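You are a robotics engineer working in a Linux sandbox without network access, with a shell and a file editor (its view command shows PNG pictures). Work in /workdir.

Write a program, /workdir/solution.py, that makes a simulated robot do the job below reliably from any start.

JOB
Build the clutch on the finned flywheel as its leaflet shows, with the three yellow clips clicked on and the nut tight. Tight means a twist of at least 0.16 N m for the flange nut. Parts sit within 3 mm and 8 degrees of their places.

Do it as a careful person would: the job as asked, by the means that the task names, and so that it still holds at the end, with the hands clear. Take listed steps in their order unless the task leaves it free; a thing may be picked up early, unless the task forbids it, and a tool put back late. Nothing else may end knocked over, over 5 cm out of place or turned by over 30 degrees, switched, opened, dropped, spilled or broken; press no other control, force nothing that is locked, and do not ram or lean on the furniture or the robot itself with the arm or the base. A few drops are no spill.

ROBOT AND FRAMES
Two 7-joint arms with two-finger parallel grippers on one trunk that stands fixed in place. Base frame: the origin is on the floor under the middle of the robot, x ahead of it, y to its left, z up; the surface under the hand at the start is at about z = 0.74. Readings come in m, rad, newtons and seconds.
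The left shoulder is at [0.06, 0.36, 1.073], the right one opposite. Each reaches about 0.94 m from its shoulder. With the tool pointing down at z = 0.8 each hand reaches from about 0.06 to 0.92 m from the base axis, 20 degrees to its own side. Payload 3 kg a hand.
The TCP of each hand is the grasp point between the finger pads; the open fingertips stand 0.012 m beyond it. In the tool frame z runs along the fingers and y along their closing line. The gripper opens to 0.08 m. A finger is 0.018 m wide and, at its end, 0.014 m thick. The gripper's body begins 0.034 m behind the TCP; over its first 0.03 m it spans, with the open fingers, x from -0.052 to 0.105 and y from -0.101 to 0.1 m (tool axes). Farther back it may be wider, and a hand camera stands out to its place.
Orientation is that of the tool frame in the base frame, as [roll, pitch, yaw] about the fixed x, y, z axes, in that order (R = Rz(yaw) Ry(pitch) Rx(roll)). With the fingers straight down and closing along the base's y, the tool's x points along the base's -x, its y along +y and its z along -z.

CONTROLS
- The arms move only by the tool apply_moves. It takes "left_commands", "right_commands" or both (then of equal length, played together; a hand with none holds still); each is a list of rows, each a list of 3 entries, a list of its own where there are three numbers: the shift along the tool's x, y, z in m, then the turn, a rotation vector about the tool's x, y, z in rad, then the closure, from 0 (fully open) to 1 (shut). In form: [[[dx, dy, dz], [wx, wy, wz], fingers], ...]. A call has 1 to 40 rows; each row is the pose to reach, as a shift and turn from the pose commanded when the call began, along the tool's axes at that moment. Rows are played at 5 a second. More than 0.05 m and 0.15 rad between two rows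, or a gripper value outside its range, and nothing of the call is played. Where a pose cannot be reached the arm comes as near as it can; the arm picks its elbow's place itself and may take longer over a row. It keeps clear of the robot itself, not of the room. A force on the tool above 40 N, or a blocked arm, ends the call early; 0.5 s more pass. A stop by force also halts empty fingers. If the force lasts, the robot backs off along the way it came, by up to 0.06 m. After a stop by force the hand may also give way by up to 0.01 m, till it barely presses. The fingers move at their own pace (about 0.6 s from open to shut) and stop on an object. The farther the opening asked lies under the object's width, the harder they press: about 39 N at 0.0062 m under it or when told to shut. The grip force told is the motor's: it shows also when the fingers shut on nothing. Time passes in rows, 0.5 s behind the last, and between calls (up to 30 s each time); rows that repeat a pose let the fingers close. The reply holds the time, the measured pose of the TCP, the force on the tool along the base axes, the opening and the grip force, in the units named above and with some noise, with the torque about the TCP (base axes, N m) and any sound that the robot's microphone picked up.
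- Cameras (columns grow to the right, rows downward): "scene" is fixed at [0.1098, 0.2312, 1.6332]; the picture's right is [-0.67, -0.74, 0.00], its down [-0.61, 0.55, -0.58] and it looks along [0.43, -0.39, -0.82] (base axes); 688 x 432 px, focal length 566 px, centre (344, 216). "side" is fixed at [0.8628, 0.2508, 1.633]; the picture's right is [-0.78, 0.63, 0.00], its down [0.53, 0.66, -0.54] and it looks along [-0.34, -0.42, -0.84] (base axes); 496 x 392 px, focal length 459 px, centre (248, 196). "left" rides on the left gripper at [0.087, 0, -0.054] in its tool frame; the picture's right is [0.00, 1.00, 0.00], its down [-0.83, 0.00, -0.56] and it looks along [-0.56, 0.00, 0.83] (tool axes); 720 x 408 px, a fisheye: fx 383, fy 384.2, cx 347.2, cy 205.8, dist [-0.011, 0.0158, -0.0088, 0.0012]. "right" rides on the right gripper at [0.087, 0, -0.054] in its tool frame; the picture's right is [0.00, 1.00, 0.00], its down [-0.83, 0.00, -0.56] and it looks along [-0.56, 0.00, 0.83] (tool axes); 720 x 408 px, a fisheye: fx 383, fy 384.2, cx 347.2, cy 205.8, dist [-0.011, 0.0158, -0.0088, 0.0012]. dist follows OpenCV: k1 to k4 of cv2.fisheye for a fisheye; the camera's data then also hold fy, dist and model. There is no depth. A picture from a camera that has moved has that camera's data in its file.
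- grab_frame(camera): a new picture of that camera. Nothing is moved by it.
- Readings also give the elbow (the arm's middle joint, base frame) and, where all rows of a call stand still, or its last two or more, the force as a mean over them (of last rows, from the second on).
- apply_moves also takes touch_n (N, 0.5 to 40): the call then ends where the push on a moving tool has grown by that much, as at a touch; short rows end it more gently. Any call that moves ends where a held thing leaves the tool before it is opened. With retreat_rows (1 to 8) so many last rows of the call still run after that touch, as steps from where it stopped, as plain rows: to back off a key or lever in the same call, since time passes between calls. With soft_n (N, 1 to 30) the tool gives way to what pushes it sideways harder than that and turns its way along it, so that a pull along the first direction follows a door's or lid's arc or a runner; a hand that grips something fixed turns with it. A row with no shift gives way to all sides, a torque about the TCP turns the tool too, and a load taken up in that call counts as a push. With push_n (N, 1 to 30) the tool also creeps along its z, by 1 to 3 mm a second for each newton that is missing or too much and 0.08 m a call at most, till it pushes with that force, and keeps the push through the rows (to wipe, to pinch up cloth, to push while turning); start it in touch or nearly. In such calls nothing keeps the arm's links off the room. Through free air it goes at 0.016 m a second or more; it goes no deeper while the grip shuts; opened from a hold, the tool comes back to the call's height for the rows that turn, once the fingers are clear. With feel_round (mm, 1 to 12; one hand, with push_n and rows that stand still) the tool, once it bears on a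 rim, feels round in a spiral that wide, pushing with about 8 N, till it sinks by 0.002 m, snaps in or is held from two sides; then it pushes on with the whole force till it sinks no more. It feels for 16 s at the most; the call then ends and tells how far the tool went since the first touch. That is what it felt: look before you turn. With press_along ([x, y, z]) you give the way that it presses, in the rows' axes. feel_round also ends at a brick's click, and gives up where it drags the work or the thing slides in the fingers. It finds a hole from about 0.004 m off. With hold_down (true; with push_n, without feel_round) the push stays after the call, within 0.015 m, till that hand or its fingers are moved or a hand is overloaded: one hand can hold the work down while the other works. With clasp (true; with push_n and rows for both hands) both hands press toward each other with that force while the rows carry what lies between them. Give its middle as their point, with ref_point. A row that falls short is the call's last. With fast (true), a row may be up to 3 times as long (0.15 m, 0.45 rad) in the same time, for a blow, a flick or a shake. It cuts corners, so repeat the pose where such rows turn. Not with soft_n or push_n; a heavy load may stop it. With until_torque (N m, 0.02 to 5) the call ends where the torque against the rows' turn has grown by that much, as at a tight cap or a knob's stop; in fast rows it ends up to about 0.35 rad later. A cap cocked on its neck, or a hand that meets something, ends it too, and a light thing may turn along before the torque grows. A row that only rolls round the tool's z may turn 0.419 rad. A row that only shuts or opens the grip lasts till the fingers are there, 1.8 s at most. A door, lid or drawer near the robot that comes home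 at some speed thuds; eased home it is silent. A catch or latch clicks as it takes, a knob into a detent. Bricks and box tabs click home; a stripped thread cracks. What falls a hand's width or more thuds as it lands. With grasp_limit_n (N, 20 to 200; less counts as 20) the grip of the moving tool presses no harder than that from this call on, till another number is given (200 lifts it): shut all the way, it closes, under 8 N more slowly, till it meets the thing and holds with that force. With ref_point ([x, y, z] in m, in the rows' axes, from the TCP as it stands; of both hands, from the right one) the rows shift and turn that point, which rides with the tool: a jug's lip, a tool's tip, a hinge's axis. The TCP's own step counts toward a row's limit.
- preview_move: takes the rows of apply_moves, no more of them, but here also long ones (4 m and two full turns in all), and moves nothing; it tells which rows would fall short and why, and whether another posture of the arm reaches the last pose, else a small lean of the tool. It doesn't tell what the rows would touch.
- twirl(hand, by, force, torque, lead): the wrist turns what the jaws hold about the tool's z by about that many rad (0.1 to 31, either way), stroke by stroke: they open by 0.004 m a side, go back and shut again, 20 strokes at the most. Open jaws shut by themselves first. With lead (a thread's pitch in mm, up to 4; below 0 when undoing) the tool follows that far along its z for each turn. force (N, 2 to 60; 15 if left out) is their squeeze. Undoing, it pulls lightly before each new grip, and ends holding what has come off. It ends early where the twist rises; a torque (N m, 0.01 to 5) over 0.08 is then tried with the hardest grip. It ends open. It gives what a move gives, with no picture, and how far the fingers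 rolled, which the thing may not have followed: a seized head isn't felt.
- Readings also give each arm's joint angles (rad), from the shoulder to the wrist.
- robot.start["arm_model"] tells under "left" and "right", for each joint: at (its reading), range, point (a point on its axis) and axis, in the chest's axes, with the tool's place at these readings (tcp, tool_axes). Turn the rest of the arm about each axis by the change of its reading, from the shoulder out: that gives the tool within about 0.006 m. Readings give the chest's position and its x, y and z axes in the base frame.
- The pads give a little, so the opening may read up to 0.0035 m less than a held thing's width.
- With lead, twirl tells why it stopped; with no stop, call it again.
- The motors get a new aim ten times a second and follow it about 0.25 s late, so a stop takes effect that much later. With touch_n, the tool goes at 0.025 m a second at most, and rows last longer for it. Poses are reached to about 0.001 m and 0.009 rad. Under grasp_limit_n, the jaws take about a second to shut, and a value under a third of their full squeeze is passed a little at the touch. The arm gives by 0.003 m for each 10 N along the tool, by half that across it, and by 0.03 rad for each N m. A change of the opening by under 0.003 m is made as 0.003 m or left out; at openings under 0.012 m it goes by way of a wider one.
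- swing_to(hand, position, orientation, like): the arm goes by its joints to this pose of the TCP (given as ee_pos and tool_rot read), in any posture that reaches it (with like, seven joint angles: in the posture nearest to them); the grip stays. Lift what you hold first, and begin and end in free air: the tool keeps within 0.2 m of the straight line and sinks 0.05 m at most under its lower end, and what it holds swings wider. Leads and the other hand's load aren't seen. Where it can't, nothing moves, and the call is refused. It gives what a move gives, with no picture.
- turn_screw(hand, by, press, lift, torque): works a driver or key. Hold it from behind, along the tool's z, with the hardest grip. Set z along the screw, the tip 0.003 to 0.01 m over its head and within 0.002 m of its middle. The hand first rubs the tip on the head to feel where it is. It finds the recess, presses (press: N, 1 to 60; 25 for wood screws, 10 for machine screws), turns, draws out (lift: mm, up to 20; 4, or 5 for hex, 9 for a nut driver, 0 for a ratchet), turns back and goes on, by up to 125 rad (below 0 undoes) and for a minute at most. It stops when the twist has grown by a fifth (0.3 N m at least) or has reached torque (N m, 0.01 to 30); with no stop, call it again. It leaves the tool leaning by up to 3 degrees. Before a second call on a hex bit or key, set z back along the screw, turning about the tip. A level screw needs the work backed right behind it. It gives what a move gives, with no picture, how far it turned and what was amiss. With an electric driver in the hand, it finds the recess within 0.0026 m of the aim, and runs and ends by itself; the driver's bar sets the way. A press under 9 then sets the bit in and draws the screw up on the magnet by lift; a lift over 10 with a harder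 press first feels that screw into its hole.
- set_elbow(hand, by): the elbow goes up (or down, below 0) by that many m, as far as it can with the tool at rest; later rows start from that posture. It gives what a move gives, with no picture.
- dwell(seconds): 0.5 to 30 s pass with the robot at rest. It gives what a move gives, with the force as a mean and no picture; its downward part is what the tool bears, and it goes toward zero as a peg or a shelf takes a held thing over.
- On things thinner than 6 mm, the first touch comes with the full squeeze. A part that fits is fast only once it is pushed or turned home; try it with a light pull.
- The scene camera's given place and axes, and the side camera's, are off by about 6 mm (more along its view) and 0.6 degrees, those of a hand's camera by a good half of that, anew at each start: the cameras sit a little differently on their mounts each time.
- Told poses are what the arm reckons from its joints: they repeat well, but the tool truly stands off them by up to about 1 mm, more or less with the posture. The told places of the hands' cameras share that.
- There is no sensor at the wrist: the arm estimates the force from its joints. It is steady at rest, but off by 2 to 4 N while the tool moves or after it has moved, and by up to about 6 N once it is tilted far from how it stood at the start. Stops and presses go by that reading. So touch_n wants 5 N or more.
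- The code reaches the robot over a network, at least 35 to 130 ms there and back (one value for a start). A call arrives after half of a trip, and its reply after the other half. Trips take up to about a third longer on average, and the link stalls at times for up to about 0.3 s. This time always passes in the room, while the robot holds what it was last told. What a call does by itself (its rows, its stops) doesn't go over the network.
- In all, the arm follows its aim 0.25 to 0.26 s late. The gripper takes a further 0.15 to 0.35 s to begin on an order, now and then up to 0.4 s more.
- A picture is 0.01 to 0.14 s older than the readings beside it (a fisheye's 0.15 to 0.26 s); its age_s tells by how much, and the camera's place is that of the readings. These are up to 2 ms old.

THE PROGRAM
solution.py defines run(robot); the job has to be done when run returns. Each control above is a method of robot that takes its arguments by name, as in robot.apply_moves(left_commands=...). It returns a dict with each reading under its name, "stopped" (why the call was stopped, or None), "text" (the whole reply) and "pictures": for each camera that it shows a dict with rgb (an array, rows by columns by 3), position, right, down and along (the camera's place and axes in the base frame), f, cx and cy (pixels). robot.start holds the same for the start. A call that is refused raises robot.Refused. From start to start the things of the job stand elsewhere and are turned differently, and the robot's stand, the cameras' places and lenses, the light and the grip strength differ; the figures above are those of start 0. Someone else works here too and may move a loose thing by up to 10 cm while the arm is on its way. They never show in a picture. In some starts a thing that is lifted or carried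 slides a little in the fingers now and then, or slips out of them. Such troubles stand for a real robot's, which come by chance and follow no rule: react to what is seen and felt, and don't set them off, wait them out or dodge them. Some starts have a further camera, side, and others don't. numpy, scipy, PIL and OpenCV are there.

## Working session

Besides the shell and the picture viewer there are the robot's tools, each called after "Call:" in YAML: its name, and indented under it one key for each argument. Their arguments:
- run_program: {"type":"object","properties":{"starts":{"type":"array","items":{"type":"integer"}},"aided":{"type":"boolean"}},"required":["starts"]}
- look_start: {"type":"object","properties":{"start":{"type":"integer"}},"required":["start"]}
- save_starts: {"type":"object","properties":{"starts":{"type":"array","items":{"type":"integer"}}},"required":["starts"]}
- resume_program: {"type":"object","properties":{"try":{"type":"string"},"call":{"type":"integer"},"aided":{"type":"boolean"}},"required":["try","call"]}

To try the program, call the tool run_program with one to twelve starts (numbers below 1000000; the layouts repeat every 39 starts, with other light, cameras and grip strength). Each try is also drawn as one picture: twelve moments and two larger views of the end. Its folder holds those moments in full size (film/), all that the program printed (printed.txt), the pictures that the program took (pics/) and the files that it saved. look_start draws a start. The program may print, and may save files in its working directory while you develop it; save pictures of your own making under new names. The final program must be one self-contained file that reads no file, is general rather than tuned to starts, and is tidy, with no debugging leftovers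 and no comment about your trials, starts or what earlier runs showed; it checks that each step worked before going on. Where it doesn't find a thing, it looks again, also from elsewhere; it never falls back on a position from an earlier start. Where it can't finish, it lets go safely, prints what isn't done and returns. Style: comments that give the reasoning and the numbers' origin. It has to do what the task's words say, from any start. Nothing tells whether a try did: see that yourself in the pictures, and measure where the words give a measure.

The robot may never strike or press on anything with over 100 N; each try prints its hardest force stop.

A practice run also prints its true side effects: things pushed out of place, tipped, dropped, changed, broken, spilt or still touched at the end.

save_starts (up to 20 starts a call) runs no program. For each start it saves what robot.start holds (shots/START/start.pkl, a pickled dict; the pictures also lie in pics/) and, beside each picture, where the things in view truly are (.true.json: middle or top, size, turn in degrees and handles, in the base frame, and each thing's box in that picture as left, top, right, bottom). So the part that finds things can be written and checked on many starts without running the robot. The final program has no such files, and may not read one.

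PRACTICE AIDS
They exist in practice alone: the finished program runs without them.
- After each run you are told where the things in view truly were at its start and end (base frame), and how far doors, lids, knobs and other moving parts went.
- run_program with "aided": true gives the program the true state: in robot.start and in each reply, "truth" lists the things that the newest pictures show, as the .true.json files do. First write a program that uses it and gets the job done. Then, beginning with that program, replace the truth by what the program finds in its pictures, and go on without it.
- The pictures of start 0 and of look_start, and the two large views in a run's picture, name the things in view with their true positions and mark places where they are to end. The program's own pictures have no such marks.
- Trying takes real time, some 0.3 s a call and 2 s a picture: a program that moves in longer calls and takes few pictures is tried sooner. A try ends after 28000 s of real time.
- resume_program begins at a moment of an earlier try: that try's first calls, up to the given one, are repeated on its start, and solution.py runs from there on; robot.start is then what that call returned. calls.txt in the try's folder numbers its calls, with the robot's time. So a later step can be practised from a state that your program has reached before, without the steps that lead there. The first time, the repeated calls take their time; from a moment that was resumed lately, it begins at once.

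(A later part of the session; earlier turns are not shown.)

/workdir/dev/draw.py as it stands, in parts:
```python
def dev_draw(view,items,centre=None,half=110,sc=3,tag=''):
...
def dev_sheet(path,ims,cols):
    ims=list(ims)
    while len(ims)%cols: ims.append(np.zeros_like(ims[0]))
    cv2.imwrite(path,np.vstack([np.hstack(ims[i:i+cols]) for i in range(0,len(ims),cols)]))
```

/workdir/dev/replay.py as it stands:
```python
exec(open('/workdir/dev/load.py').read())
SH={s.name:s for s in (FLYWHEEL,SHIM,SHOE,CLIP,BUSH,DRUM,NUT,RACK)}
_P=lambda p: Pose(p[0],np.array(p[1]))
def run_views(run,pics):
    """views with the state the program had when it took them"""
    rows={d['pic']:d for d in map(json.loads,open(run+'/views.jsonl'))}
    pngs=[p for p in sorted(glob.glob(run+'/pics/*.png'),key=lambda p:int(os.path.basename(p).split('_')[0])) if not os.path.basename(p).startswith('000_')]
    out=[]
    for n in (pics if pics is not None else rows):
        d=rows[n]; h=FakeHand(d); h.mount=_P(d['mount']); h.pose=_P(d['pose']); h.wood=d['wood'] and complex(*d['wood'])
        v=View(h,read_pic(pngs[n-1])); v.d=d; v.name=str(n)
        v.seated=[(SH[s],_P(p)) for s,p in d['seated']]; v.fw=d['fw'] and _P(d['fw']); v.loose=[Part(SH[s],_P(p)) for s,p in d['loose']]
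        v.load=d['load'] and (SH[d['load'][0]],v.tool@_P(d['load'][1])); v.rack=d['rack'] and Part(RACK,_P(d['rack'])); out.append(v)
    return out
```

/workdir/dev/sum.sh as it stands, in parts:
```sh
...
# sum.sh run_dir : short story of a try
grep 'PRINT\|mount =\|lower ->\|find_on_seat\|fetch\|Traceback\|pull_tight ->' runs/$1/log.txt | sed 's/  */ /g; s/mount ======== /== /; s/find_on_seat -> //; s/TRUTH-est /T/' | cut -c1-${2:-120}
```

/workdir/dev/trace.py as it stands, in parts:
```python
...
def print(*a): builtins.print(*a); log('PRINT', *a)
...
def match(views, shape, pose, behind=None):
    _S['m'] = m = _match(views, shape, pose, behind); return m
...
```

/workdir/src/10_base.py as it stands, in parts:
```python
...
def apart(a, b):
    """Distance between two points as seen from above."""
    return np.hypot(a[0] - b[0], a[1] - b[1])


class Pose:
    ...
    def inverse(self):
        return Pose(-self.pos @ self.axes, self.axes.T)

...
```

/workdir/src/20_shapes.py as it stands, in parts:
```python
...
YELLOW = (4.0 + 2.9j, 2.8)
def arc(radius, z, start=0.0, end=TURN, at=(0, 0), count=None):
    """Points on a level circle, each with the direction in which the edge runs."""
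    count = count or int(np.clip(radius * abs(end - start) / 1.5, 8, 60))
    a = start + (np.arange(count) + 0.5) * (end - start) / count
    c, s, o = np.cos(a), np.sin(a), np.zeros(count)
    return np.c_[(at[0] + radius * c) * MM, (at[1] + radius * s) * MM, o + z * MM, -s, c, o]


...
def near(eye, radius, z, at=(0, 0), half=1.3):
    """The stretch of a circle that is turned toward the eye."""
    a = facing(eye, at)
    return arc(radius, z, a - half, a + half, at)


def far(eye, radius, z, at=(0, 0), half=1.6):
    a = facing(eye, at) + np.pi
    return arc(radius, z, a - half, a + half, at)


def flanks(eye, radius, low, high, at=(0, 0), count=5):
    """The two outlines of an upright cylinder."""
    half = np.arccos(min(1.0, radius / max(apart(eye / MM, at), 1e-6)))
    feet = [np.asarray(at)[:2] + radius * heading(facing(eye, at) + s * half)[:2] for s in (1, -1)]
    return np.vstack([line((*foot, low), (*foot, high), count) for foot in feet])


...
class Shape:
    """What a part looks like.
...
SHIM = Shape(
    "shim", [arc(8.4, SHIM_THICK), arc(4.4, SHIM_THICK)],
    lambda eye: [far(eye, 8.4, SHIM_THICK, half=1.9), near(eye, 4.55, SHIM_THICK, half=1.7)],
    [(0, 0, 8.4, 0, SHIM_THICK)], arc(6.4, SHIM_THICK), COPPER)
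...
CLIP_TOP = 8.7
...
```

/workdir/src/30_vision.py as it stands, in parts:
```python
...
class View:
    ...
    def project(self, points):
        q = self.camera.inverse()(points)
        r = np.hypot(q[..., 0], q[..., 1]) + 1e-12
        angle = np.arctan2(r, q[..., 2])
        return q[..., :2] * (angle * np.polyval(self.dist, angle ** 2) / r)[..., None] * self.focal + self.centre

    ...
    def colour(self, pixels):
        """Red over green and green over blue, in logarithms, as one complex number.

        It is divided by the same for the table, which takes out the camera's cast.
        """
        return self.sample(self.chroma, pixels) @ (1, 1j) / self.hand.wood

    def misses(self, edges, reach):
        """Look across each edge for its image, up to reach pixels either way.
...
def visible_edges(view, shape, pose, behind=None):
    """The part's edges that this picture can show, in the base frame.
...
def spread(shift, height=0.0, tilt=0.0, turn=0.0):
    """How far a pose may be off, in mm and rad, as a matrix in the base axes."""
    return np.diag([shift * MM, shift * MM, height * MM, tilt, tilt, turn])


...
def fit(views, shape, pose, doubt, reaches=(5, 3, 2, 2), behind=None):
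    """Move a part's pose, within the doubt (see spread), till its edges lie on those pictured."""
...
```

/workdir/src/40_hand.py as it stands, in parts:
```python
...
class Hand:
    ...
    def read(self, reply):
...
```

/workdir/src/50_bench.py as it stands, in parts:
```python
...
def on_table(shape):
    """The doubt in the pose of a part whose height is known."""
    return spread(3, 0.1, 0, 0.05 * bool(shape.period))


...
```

```bash
cd /workdir; for s in 46 74; do echo "#### $s"; grep -B7 -A2 'Setback [12]:' runs/033_start$s/log.txt | sed 's/  */ /g' | cut -c1-200 | head -22; grep 'truth new copper' runs/033_start$s/log.txt | sed 's/  */ /g' | tail -4; done
```

```text
#### 46
 71 86 . r [602.2 8.7 33.1] o15.7 F [-1.5, -1.3, 0.0] Tz -0.18 e-207 
 73 87 truth new copper shim [0.602, 0.009, 0.762] -87.0 1
 73 87 look -> pic 21 yaw 1.56 lean 0.00 elbow [ 0.29 -0.21 1.25]
 73 87 load shim [ 0.6 -0. 11.9] shift [-0.3 -0. -0.2] tilt 0.01 m1.00 TRUTH-est [-0. 1. 0.] tilt 1
 73 87 line_up 
 74 89 . r [602.2 8.9 95.8] o15.7 F [0.8, -1.4, 0.0] Tz 0.11 e-221 
 75 93 . r [ 640.6 -119.1 95.8] o0.0 F [0.4, -2.3, -0.6] Tz -0.03 e-270 swing ['stopped (right hand): the held thing left the tool; the commanded pose is now the measured one']
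 75 93 PRINT Setback 1: the shim has left the fingers.
 75 93 prepare 
 75 93 survey 
--
 184 221 make_sure shim
 185 222 . r [ 647.6 -136.2 109.9] o22.7 F [-0.7, -0.7, -0.6] Tz -0.1 e-275 swing 
 187 223 truth new copper shim [0.61, -0.121, 0.761] 135.0 0
 187 223 look -> pic 49 yaw -0.37 lean -0.00 elbow [ 0.28 -0.28 1.3 ]
 187 223 measure_flywheel -> [ 633.2 -130.9 -0.7] y38.5 t0.00 m0.77
 187 223 find_on_seat -> shim [-0. 0.1 -0.3] y0.0 t0.00 m0.96 TRUTH-est [0. 0. 1.] tilt 0
 187 223 mount ======== shim
 187 223 PRINT Setback 2: no loose shim is to be seen.
 187 223 prepare 
 187 223 survey 
 138 166 truth new copper shim [0.595, 0.04, 0.772] -89.0 0
 158 189 truth new copper shim [0.654, -0.114, 0.762] 148.0 6
 172 206 truth new copper shim [0.595, 0.081, 0.771] -114.0 1
 187 223 truth new copper shim [0.61, -0.121, 0.761] 135.0 0
#### 74
 146 186 . r [ 570.1 -179.7 41.4] o23.8 F [-0.1, -0.6, 0.4] Tz -0.02 e-283 
 148 187 look -> pic 36 yaw -0.79 lean 0.00 elbow [ 0.27 -0.28 1.31]
 149 188 . r [ 570.8 -179.6 34.2] o23.8 F [-0.6, 0.0, -0.1] Tz -0.06 e-281 
 150 189 . r [ 570.1 -180.1 13.9] o23.8 F [0.2, -0.6, 0.0] Tz -0.01 e-277 {'touch_n': 8} 
 151 191 . r [ 570.4 -180.3 12.4] o23.8 F [0.0, -0.4, 0.0] Tz 0.05 e-278 {'touch_n': 5} ['stopped in row 7 (right hand): the force on the tool changed by as much as was asked; the commanded pose now l
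 152 193 . r [ 570.5 -180.3 12.5] o14.6 F [0.0, -0.2, 0.1] Tz 0.07 e-278 
 153 194 . r [ 570.9 -180.6 21.1] o0.0 F [0.4, 0.0, -2.4] Tz -0.22 e-277 ['stopped in row 3 (right hand): the held thing left the tool; the commanded pose is now the measured one']
 153 194 PRINT Setback 1: the shim has left the fingers.
 154 195 . r [ 570.8 -180.8 21.2] o8.1 F [0.2, -0.1, -2.3] Tz -0.21 e-277 
 155 197 . r [ 570.3 -181.4 96.1] o8.1 F [-0.3, -0.7, -1.5] Tz -0.32 e-294 
--
 244 296 look -> pic 59 yaw 1.42 lean 0.00 elbow [ 0.27 -0.32 1.32]
 244 296 measure_flywheel -> [ 639.4 -266.7 -0.4] y20.9 t0.00 m0.93
 244 296 find_on_seat -> shim None m1.00 None
 245 297 . r [ 650.8 -256.9 109.3] o22.7 F [-1.1, -0.8, -0.5] Tz -0.03 e-324 swing 
 247 298 look -> pic 60 yaw 0.71 lean 0.00 elbow [ 0.27 -0.32 1.32]
 247 298 measure_flywheel -> [ 639.2 -266.7 -0.3] y20.9 t0.00 m0.92
 247 298 find_on_seat -> shim None m0.88 None
 247 298 PRINT Setback 2: the shim is not on its seat.
 247 298 prepare 
 247 298 survey 
 144 183 truth new copper shim [0.571, -0.18, 0.741] -150.0 0
 160 204 truth new copper shim [0.566, -0.185, 0.741] -158.0 0
 219 271 truth new copper shim [0.566, -0.185, 0.755] -158.0 0
 244 296 truth new copper shim [0.635, -0.292, 0.761] -32.0 0
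```

```bash
cd /workdir; grep -B22 -A3 'Setback 2:' runs/033_start40/log.txt | sed 's/  */ /g' | cut -c1-170; grep -B9 'Setback [457]:' runs/033_start40/log.txt | sed 's/  */ /g' | cut -c1-200
```

```text
 362 414 look -> pic 83 yaw 1.85 lean 0.00 elbow [ 0.32 -0.3 1.26]
 362 414 load shoe [ 0.2 1.7 16.9] shift [ 0. -0. -0.] tilt 0.01 m0.92 TRUTH-est [-1. 1. -0.] tilt 1
 362 414 measure_flywheel -> [ 689.5 -180. 0.1] y14.2 t0.00 m0.92
 363 415 . r [ 699.7 -201.5 60.1] o50.5 F [0.7, 0.8, 0.3] Tz -0.09 e-301 
 363 415 line_up -> goal [ 699.6 -201.5 38.5] off [ 0.1 0. 21.6]
 364 418 . r [ 700. -202.2 45.2] o50.5 F [-0.2, -1.6, 9.8] Tz 0.04 e-301 {'touch_n': 13} 
 364 418 lower -> 4.2
 364 418 line_up 
 365 419 . r [ 698.7 -202. 96.6] o50.5 F [0.1, 1.0, -1.4] Tz -0.08 e-300 
 366 419 . r [ 695.6 -186.8 101.7] o50.5 F [2.1, -1.0, -1.5] Tz -0.07 e-296 swing 
 368 420 look -> pic 84 yaw 1.85 lean -0.00 elbow [ 0.3 -0.3 1.28]
 368 420 load shoe [ 0.1 1.7 16.9] shift [-0. -0. 0.] tilt 0.01 m0.91 TRUTH-est [-0. 1. -1.] tilt 0
 368 420 measure_flywheel -> [ 689.3 -180.2 0.1] y13.4 t0.00 m0.93
 369 421 . r [ 698.2 -201.4 101.3] o50.5 F [1.0, 0.3, -1.3] Tz -0.02 e-301 
 370 422 . r [ 700. -202.3 67.7] o50.5 F [0.5, 0.9, -0.4] Tz -0.1 e-300 
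 371 424 . r [ 699.1 -201.6 60.3] o50.5 F [1.0, -1.0, 0.9] Tz 0.0 e-298 {'touch_n': 8} 
 373 425 look -> pic 85 yaw 1.84 lean -0.00 elbow [ 0.32 -0.3 1.26]
 373 425 load shoe [ 0.1 1.7 16.9] shift [ 0. 0. -0.] tilt 0.02 m0.92 TRUTH-est [-1. 1. -0.] tilt 1
 373 425 measure_flywheel -> [ 689.1 -179.9 0.1] y13.6 t0.00 m0.93
 373 425 line_up -> goal [ 699. -201.6 38.6] off [ 0.2 0.1 21.9]
 374 428 . r [ 699.5 -202. 45.2] o50.5 F [-2.8, -0.4, 10.6] Tz -0.07 e-298 {'touch_n': 13} 
 374 428 lower -> 4.1
 374 428 PRINT Setback 2: the shoe would not go on.
 375 429 . r [ 698.5 -202.2 97.3] o50.5 F [0.6, -0.9, -1.8] Tz -0.22 e-304 
 375 429 put_down shoe
 376 429 . r [ 698.4 -202.1 101.8] o50.5 F [-0.3, 0.1, -2.0] Tz -0.23 e-304 
 565 658 . r [ 578.7 -119. 96.2] o34.3 F [-0.9, 0.6, -0.6] Tz -0.11 e-273 swing 
 567 659 look -> pic 130 yaw 1.37 lean -0.00 elbow [ 0.25 -0.27 1.32]
 567 659 locate -> shoe [ 578.7 -143.7 0.2] y47.0 t0.00 m0.57 
 567 659 take shoe [ 578.7 -143.7 0.2] y47.0 t0.00 right yaw 1.38 lean 0.00 feel 0
 568 661 . r [ 578.6 -119. 96.3] o60.1 F [-1.2, 0.7, -0.5] Tz -0.12 e-273 
 569 662 . r [ 580.1 -118.6 48. ] o60.1 F [-0.6, 0.6, 2.2] Tz -0.1 e-262 
 571 663 look -> pic 131 yaw 1.38 lean 0.00 elbow [ 0.28 -0.26 1.3 ]
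 572 664 . r [ 580.3 -118.7 40.4] o60.1 F [-1.3, 1.0, 1.5] Tz 0.01 e-261 
 573 665 . r [ 581. -118.6 24.1] o60.1 F [-0.4, -1.1, 1.4] Tz -0.07 e-257 {'touch_n': 8} ['stopped in row 6 (right hand): the force on the tool changed by as much as was asked; the commanded pose now 
 573 665 PRINT Setback 4: the right hand did not get where it was sent.
--
 621 724 locate -> shoe [ 579.7 -143.5 0.2] y38.2 t0.00 m0.59 
 621 724 take shoe [ 579.7 -143.5 0.2] y38.2 t0.00 right yaw 1.23 lean 0.00 feel 0
 622 725 . r [ 580.2 -119.3 97. ] o60.1 F [1.3, 0.0, 0.4] Tz -0.09 e-271 
 623 726 . r [ 585.2 -119. 97. ] o60.1 F [0.6, 0.1, -0.1] Tz -0.15 e-273 swing 
 624 728 . r [ 583.7 -119.9 47.1] o60.1 F [0.1, 0.3, 0.9] Tz -0.06 e-264 
 626 728 look -> pic 146 yaw 1.23 lean 0.00 elbow [ 0.28 -0.26 1.3 ]
 627 729 . r [ 584.9 -118.2 39.9] o60.1 F [-0.1, 0.4, 1.9] Tz 0.01 e-259 
 628 731 . r [ 584.9 -119.3 17. ] o60.1 F [0.5, 0.3, 1.9] Tz 0.05 e-255 {'touch_n': 8} 
 629 733 . r [ 584.9 -119.3 17. ] o40.9 F [0.0, 0.0, 1.4] Tz 0.04 e-255 
 629 733 PRINT Setback 5: the jaws closed to 40.9 mm on the shoe.
--
 732 856 . r [ 568.9 -133. 96.2] o79.5 F [1.6, 1.4, 2.0] Tz -0.08 e-276 swing 
 734 857 look -> pic 175 yaw -1.16 lean -0.00 elbow [ 0.24 -0.28 1.33]
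 734 857 locate -> shoe [ 583. -153.9 0.2] y82.8 t0.00 m0.59 TRUTH-est [ 3. -1. -0.] tilt 180
 734 857 take shoe [ 583. -153.9 0.2] y82.8 t0.00 right yaw -1.14 lean 0.00 feel 0
 735 858 . r [ 569. -133. 96.3] o59.7 F [1.7, 1.5, 2.0] Tz -0.08 e-276 
 736 859 . r [ 570.1 -133.4 48.2] o59.7 F [1.0, 0.1, 1.2] Tz -0.1 e-264 
 738 860 look -> pic 176 yaw -1.14 lean 0.00 elbow [ 0.27 -0.26 1.31]
 739 861 . r [ 569.9 -133.4 40.3] o59.7 F [0.7, 0.1, 0.2] Tz -0.08 e-262 
 740 863 . r [ 570.6 -133.3 24.5] o59.7 F [0.3, -0.3, 2.0] Tz -0.1 e-256 {'touch_n': 8} ['stopped in row 6 (right hand): the force on the tool changed by as much as was asked; the commanded pose now l
 740 863 PRINT Setback 7: the right hand did not get where it was sent.
```

```bash
cd /workdir; grep -B12 -A1 'Setback 2:' runs/033_start48/log.txt | sed 's/  */ /g' | cut -c1-200; grep 'truth new finned' runs/033_start48/log.txt | sed 's/  */ /g'
```

```text
 100 125 . l [749.9 77.3 96.4] o26.2 F [-0.8, -0.6, 1.2] Tz 0.09 e250 
 101 126 . l [749.9 77.2 96.4] o26.2 F [-0.8, -0.7, 1.3] Tz 0.03 e250 
 103 127 look -> pic 31 yaw -0.40 lean 0.00 elbow [0.34 0.25 1.2 ]
 104 128 . l [749.3 76. 88.5] o26.2 F [-0.8, -0.5, 1.4] Tz 0.1 e248 
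 105 130 . l [749.5 76.8 56.2] o26.2 F [-0.6, -0.5, 0.7] Tz 0.06 e246 {'touch_n': 8} 
 106 132 . l [749.4 76.9 55.9] o11.9 F [-0.8, -0.4, 1.0] Tz 0.06 e246 
 107 133 . l [749.3 76.9 70.5] o11.9 F [0.5, -1.4, -4.2] Tz -0.03 e248 
 109 134 truth new finned flywheel [0.75, 0.077, 0.791] 157.0 0
 109 134 look -> pic 32 yaw -0.39 lean 0.00 elbow [0.34 0.25 1.19]
 109 134 load flywheel [-0.6 -0.1 56. ] shift [-0.4 -0.2 0.1] tilt 0.00 m0.83 TRUTH-est [0. 0. 0.] tilt 0
 109 134 put_down flywheel
 110 138 . l [749.3 77.2 140.4] o0.0 F [-1.6, -0.9, 1.6] Tz -0.06 e254 ['stopped in row 4 (left hand): the held thing left the tool; the commanded pose is now the measured one']
 110 138 PRINT Setback 2: the flywheel has left the fingers.
 110 138 prepare 
 49 59 truth new finned flywheel [0.75, 0.077, 0.776] 157.0 0
 109 134 truth new finned flywheel [0.75, 0.077, 0.791] 157.0 0
 180 234 truth new finned flywheel [0.709, -0.059, 0.776] 150.0 0
```

```bash
cd /workdir; grep -h -B1 'load clip' runs/033_start58/log.txt runs/033_start39/log.txt | sed 's/  */ /g' | cut -c1-130 | head -20; cat > tmp/k3.py <<'E'
exec(open('/workdir/dev/replay.py').read())
ims=[]
for run in ['runs/032_start44','runs/032_start41']:
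    rows=[json.loads(l) for l in open(run+'/views.jsonl')]
    ps=[d['pic'] for d in rows if d['load'] and d['load'][0]=='clip'][:3]
    for v in run_views(run,ps):
        ims.append(dev_draw(v,[v.load],v.load[1].pos,half=60,sc=4,tag='%s %.2f'%(v.name,match([v],*v.load))))
dev_sheet('tmp/a.png',ims,3)
E
python3 tmp/k3.py
```

```text
 318 377 look -> pic 71 yaw 0.52 lean 0.00 elbow [0.26 0.2 1.28]
 318 377 load clip [-5.6 0.4 17.9] shift [-5.4 0.4 3.1] tilt 0.20 m0.80 TRUTH-est [-4. -3. 3.] tilt 0
--
 322 383 look -> pic 72 yaw -1.57 lean 0.00 elbow [0.31 0.29 1.27]
 322 383 load clip [-5.3 0.5 17.7] shift [ 0.3 0. -0.2] tilt 0.20 m0.87 TRUTH-est [-0. 4. 3.] tilt 0
--
 328 388 look -> pic 73 yaw -1.58 lean 0.00 elbow [0.32 0.29 1.26]
 328 388 load clip [-4.8 0.4 17.3] shift [ 0.5 -0.1 -0.4] tilt 0.20 m0.80 TRUTH-est [-0. 3. 3.] tilt 1
--
 332 391 look -> pic 74 yaw -1.58 lean 0.00 elbow [0.32 0.29 1.25]
 332 391 load clip [-4.4 0.4 17. ] shift [ 0.4 0. -0.3] tilt 0.21 m0.73 TRUTH-est [1. 3. 3.] tilt 0
--
 336 394 look -> pic 75 yaw -1.58 lean 0.00 elbow [0.32 0.29 1.25]
 336 394 load clip [-4.1 0.3 16.9] shift [ 0.3 -0.1 -0.2] tilt 0.21 m0.87 TRUTH-est [1. 3. 3.] tilt 0
--
 343 392 look -> pic 81 yaw 3.40 lean 0.00 elbow [ 0.27 -0.24 1.3 ]
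 343 392 load clip [-2.2 -0.2 14.6] shift [-2.5 -0.2 0.7] tilt 0.19 m0.73 TRUTH-est [ 2. -0. 1.] tilt 0
--
 347 401 look -> pic 82 yaw -1.24 lean -0.00 elbow [ 0.17 -0.29 1.37]
 347 401 load clip [-2.4 -0.2 14.8] shift [-0.2 -0. 0.2] tilt 0.19 m0.80 TRUTH-est [-0. 2. 1.] tilt 0
```

View /workdir/tmp/a.png

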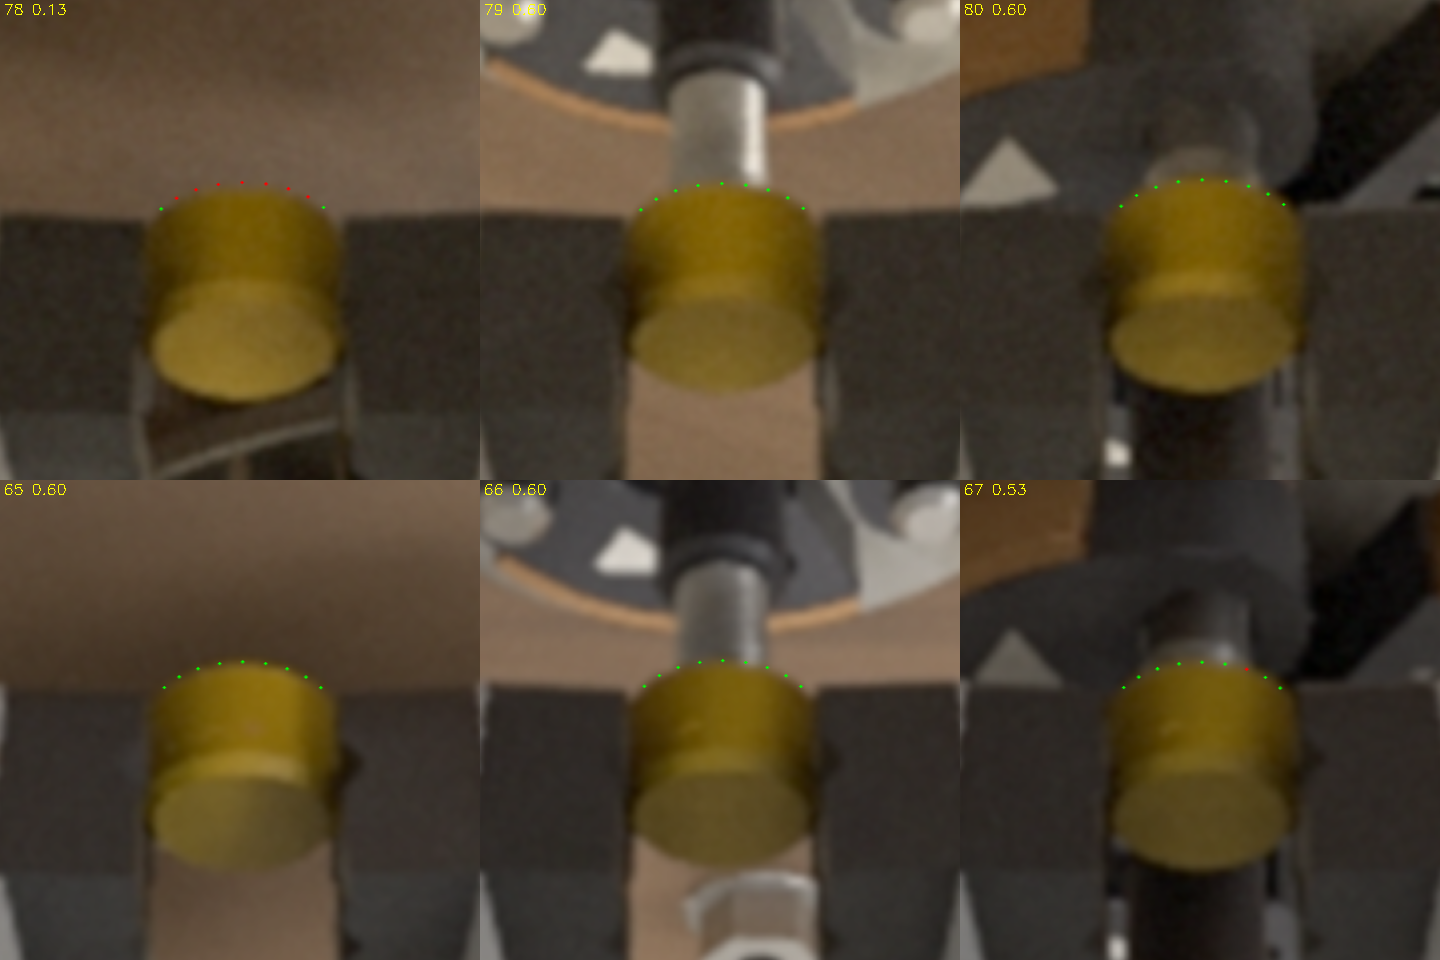

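```bash
cd /workdir; cat > tmp/k4.py <<'E'
exec(open('/workdir/dev/replay.py').read())
data=[]
for run in ['runs/032_start44','runs/032_start41','runs/033_start39','runs/033_start48','runs/033_start58']:
    rows=[json.loads(l) for l in open(run+'/views.jsonl')]
    for d in rows:
        held=d['load'] and d['load'][0]=='clip'
        nearc=[p for s,p in d['loose'] if s=='clip' and apart(p[0],d['pose'][0])<0.03 and d['pose'][0][2]<0.87]
        if (held and '032' in run) or (nearc and not d['load']):
            v=run_views(run,[d['pic']])[0]
            data.append((v,v.load[1] if held else _P(nearc[0]),bool(held)))
print(len(data),sum(h for _,_,h in data))
for r,z in [(6.3,8.7),(6.4,8.55),(6.55,8.5),(6.55,8.7),(6.7,8.5),(6.4,8.9),(6.2,8.9),(6.2,8.5)]:
    C=Shape('clip',[arc(6.7,CLIP_TOP)],lambda eye:[far(eye,r,z,half=1.3),near(eye,6.85,0),flanks(eye,6.85,0,8,count=4)],[(0,0,6.85,0,CLIP_TOP)],arc(4,CLIP_TOP),YELLOW)
    out=[]
    for v,p,h in data:
        f=fit([v],C,p,spread(1,1,0.03) if h else on_table(C)); e=visible_edges(v,C,f); g=v.misses(e,2)[0]
        out.append((h,match([v],C,f),np.sqrt(np.nanmean(g**2)),*(v.tool.inverse()(f.pos)*1000)))
    o=np.array(out); print(r,z,'table',o[o[:,0]==0,1:3].mean(0).round(2),'held',o[o[:,0]==1,1:].mean(0).round(2))
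E
python3 tmp/k4.py
```

```text
35 15
6.3 8.7 table [0.96 0.39] held [ 0.98  0.32 -0.17 -0.01 14.02]
6.4 8.55 table [0.96 0.4 ] held [ 0.99  0.28 -0.1  -0.   13.93]
6.55 8.5 table [0.97 0.36] held [ 0.98  0.29 -0.17  0.01 14.01]
6.55 8.7 table [0.97 0.37] held [ 0.98  0.33 -0.34  0.02 14.26]
6.7 8.5 table [0.97 0.36] held [ 0.98  0.3  -0.25  0.01 14.13]
6.4 8.9 table [0.97 0.39] held [ 0.98  0.33 -0.44  0.02 14.4 ]
6.2 8.9 table [0.96 0.41] held [ 0.98  0.32 -0.29 -0.01 14.19]
6.2 8.5 table [0.94 0.5 ] held [ 0.97  0.36  0.11 -0.01 13.64]
```

```bash
cd /workdir; cat > tmp/k5.py <<'E'
exec(open('/workdir/dev/replay.py').read())
ims=[]
for v in run_views('runs/033_start74',[59,60]):
    p=v.fw@_P(v.d['pending'][1]); p=fit([v],SHIM,p,spread(.3,2))
    print(v.colour(v.project(p(SHIM.skin))).round(1), v.hand.wood)
    ims.append(dev_draw(v,[],v.fw(np.array([0,0,.02])),half=120,sc=2,tag=v.name))
for v in run_views('runs/033_start40',[85]):
    ims.append(dev_draw(v,[],v.fw(np.array([0,0,.04])),half=120,sc=2,tag=v.name))
dev_sheet('tmp/a.png',ims,3)
E
python3 tmp/k5.py; grep -A4 'put_down shoe' runs/033_start40/log.txt | sed 's/  */ /g' | cut -c1-190 | tail -5;  grep 'load shoe' runs/033_start{40,39,48,58}/log.txt | sed 's/  */ /g' | awk '{print $1,$6,$7,$8,$9}' | cut -c10-60 | uniq | head -0; grep -h 'find_on_seat -> shoe\|lower -> [3-9]\.' runs/033_start40/log.txt | sed 's/  */ /g' | cut -c1-100
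```

```text
[1.9-0.3j 0.4+0.1j 0.3+0.1j 0.3+0.2j 0.3+0.2j 0.2+0.2j 0.3+0.2j 0.9+0.j  3.1-0.j  3.1-0.2j 3.2-0.2j 3.2-0.j  3. -0.2j 2.9-0.2j 2.9-0.2j 3.2-0.j  3.2-0.1j 3. -0.1j 3.5+0.1j 3.3-0.1j 3. -0.1j 3.4-0.j
 3. -0.2j 3.3-0.2j 3. -0.3j 3.3+0.j ] (0.17789983749389648+0.21930313110351562j)
[0.3+0.2j 0.2+0.2j 0.1+0.j  2.1-0.4j 3.8+0.2j 3.4+0.2j 3.4-0.2j 3.2-0.2j 3.3+0.j  3.3-0.1j 3.3-0.1j 3.2-0.1j 3.2-0.1j 3.1-0.1j 3.2-0.1j 3.2-0.1j 3.3-0.1j 3. -0.3j 3.3-0.1j 3.2-0.1j 3.3-0.1j 2.9-0.2j
 2. -0.2j 0.6+0.1j 0.3+0.2j 0.3+0.3j] (0.17789983749389648+0.21930313110351562j)
 558 644 put_down shoe
 559 645 . r [541.3 201.8 99.2] o21.1 F [0.4, 1.1, -2.4] Tz -0.3 e-138 
 560 647 . r [ 577.2 -118.5 98.9] o21.1 F [0.2, 2.7, -0.5] Tz -0.11 e-271 swing 
 561 648 . r [ 576. -117.6 60.2] o21.1 F [0.4, 0.3, 1.1] Tz -0.06 e-261 
 562 652 . r [ 576.9 -118.1 15.1] o21.1 F [-0.9, 1.1, 2.9] Tz 0.01 e-252 {'touch_n': 6} 
 295 335 find_on_seat -> shoe [-0.1 -0. 0.6] y0.4 t0.00 m0.90 TRUTH-est [ 1. 0. -0.] tilt 0
 344 400 lower -> 4.3
 364 418 lower -> 4.2
 374 428 lower -> 4.1
 487 561 find_on_seat -> shoe [0.2 0. 0.8] y0.9 t0.01 m0.92 TRUTH-est [-0. -1. -0.] tilt 0
```

View /workdir/tmp/a.png

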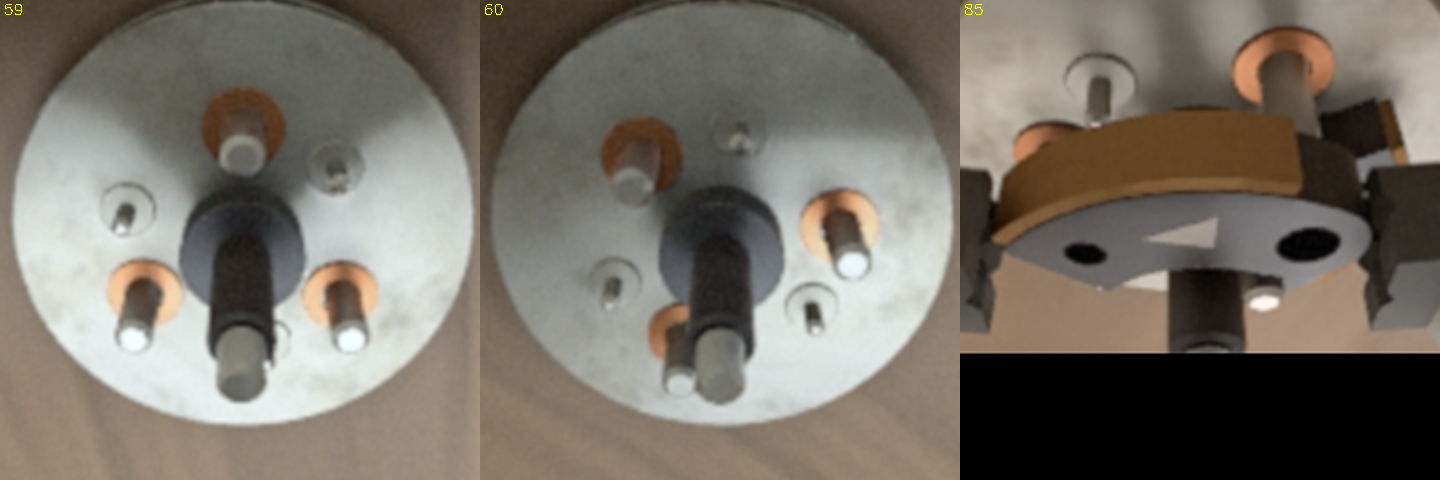

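```bash
cd /workdir; grep -B4 'left the tool' runs/033_start40/log.txt | sed 's/  */ /g' | cut -c1-170; grep 'truth new clutch shoe' runs/033_start40/log.txt | sed 's/  */ /g' | tail -12; grep -c . runs/033_start40/log.txt; awk '$1>=420 && $1<=423' runs/033_start40/log.txt | grep 'survey ->' | cut -c1-300
```

```text
 375 429 put_down shoe
 376 429 . r [ 698.4 -202.1 101.8] o50.5 F [-0.3, 0.1, -2.0] Tz -0.23 e-304 
 377 433 . r [ 580.4 -121.9 102.1] o50.5 F [1.3, -1.1, -0.3] Tz -0.04 e-274 swing 
 378 434 . r [ 579.7 -121.3 62.3] o50.5 F [0.5, -0.1, 1.1] Tz 0.0 e-265 
 379 436 . r [ 580.3 -121.5 31.1] o40.6 F [1.4, 0.7, 1.7] Tz 0.08 e-258 {'touch_n': 6} ['stopped in row 11 (right hand): the held thing left the tool; the commanded pose 
--
 500 576 truth new clutch shoe [0.512, 0.211, 0.761] -82.0 0
 500 576 look -> pic 113 yaw 0.98 lean 0.00 elbow [ 0.26 -0.12 1.18]
 500 576 load shoe [ 4.8 1.6 16.6] shift [ 0.6 -1.3 -0.6] tilt 0.01 m0.94 TRUTH-est [-1. 1. -0.] tilt 0
 500 576 put_down shoe
 501 578 . r [517.3 212.4 101.6] o0.0 F [0.0, -0.1, -1.2] Tz -0.17 e-135 ['stopped in row 4 (right hand): the held thing left the tool; the commanded pose is now the meas
 260 291 truth new clutch shoe [0.658, 0.134, 0.761] 179.0 1
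 270 309 truth new clutch shoe [0.58, -0.12, 0.746] -167.0 0
 280 319 truth new clutch shoe [0.58, -0.119, 0.761] -167.0 0
 295 335 truth new clutch shoe [0.667, -0.177, 0.768] 134.0 0
 309 353 truth new clutch shoe [0.75, 0.213, 0.761] 99.0 0
 444 518 truth new clutch shoe [0.672, -0.193, 0.768] -179.0 0
 487 561 truth new clutch shoe [0.687, -0.157, 0.768] 61.0 0
 500 576 truth new clutch shoe [0.512, 0.211, 0.761] -82.0 0
 506 585 truth new clutch shoe [0.549, 0.203, 0.746] 160.0 180
 558 644 truth new clutch shoe [0.548, 0.205, 0.761] 163.0 180
 636 742 truth new clutch shoe [0.579, -0.127, 0.746] 133.0 180
 692 809 truth new clutch shoe [0.574, -0.134, 0.746] 151.0 180
945
 421   480   survey -> fw [ 688.6 -179.9    0.2] y14.0 t0.00; drum [ 471. -265.]; bush [722.  50.]; shoe [ 579. -121.]; shoe [512. 210.]; nut [ 774. -212.]; clip [ 597. -218.]; clip [ 526. -177.]; clip [766. -72.]
```

```bash
cd /workdir; grep -h -B4 -A1 "push_n': 28" runs/032_start44/log.txt runs/032_start41/log.txt | sed 's/  */ /g' | cut -c1-130 | grep -v 'lower\|^--' | head -24
```

```text
 335 415 measure_flywheel -> [ 536.9 -191. 0.3] y92.9 t0.00 m0.88
 335 415 line_up -> goal [ 515.6 -204.7 47.8] off [-0.1 -0.3 9.4]
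 336 418 . r [ 515.1 -204.9 48.8] o13.0 F [-0.2, -2.0, 2.0] Tz -0.04 e-295 {'touch_n': 5} ['stopped in row 10 (right hand): the fo
 337 421 . r [ 516.3 -204.2 45.8] o13.0 F [-7.3, -3.2, 27.8] Tz -0.05 e-296 {'push_n': 28} ['heard: snap']
 338 422 . r [ 516.3 -204.2 45.9] o13.0 F [-1.0, -0.6, 8.5] Tz -0.07 e-296 
 369 460 measure_flywheel -> [ 536.8 -191.1 0.1] y94.0 t0.00 m0.89
 369 460 line_up -> goal [ 559.7 -202.2 47.9] off [0.3 0.2 8.9]
 370 462 . r [ 560. -202.6 51.4] o13.0 F [-1.8, -0.2, 1.7] Tz -0.05 e-295 {'touch_n': 5} ['stopped in row 7 (right hand): the forc
 371 466 . r [ 560.6 -202.6 45.8] o12.9 F [-9.7, -4.6, 27.6] Tz 0.09 e-294 {'push_n': 28} ['heard: snap']
 372 467 . r [ 560.6 -202.6 45.8] o12.9 F [-3.2, -2.1, 8.7] Tz 0.1 e-295 
 410 508 . r [ 536.1 -165.7 57.2] o13.0 F [-2.1, -0.5, 1.4] Tz -0.06 e-282 
 410 508 line_up -> goal [ 535.8 -165.4 48.4] off [ 0.3 -0.3 8.8]
 411 510 . r [ 536.1 -165.6 51.6] o13.0 F [-1.3, 0.6, 2.7] Tz 0.01 e-280 {'touch_n': 5} ['stopped in row 9 (right hand): the force
 412 513 . r [ 536.5 -165.3 45.9] o13.2 F [-9.8, -5.1, 27.8] Tz 0.06 e-278 {'push_n': 28} ['heard: snap']
 413 514 . r [ 536.4 -165.3 46. ] o13.1 F [-1.3, -2.1, 8.3] Tz 0.1 e-279 
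 472 583 measure_flywheel -> [ 537.3 -190.4 0.2] y93.5 t0.00 m0.64
 472 583 line_up -> goal [ 538. -190. 58.5] off [ 0.2 0.3 53.3]
 473 587 . r [ 538.8 -189.8 58.9] o32.7 F [-0.7, -0.4, 1.1] Tz 0.07 e-292 {'touch_n': 6} 
 474 591 . r [ 539.2 -189.6 58.7] o32.7 F [-7.5, -3.8, 26.8] Tz 0.06 e-292 {'push_n': 28} 
 475 592 . r [ 539.2 -189.6 58.8] o32.7 F [-1.1, -1.2, 8.0] Tz 0.07 e-292 
 291 303 measure_flywheel -> [ 468.4 -158.4 0.3] y61.5 t0.00 m0.90
 291 303 line_up -> goal [ 442.7 -159.1 48. ] off [-0.2 0.1 8.5]
 292 306 . r [ 442.8 -159. 48.9] o13.0 F [0.5, -1.3, -1.5] Tz -0.15 e-281 {'touch_n': 5} ['stopped in row 9 (right hand): the forc
 293 309 . r [ 443.9 -158.7 45.9] o13.0 F [-5.2, -6.2, 27.1] Tz -0.24 e-280 {'push_n': 28} ['heard: snap']
```

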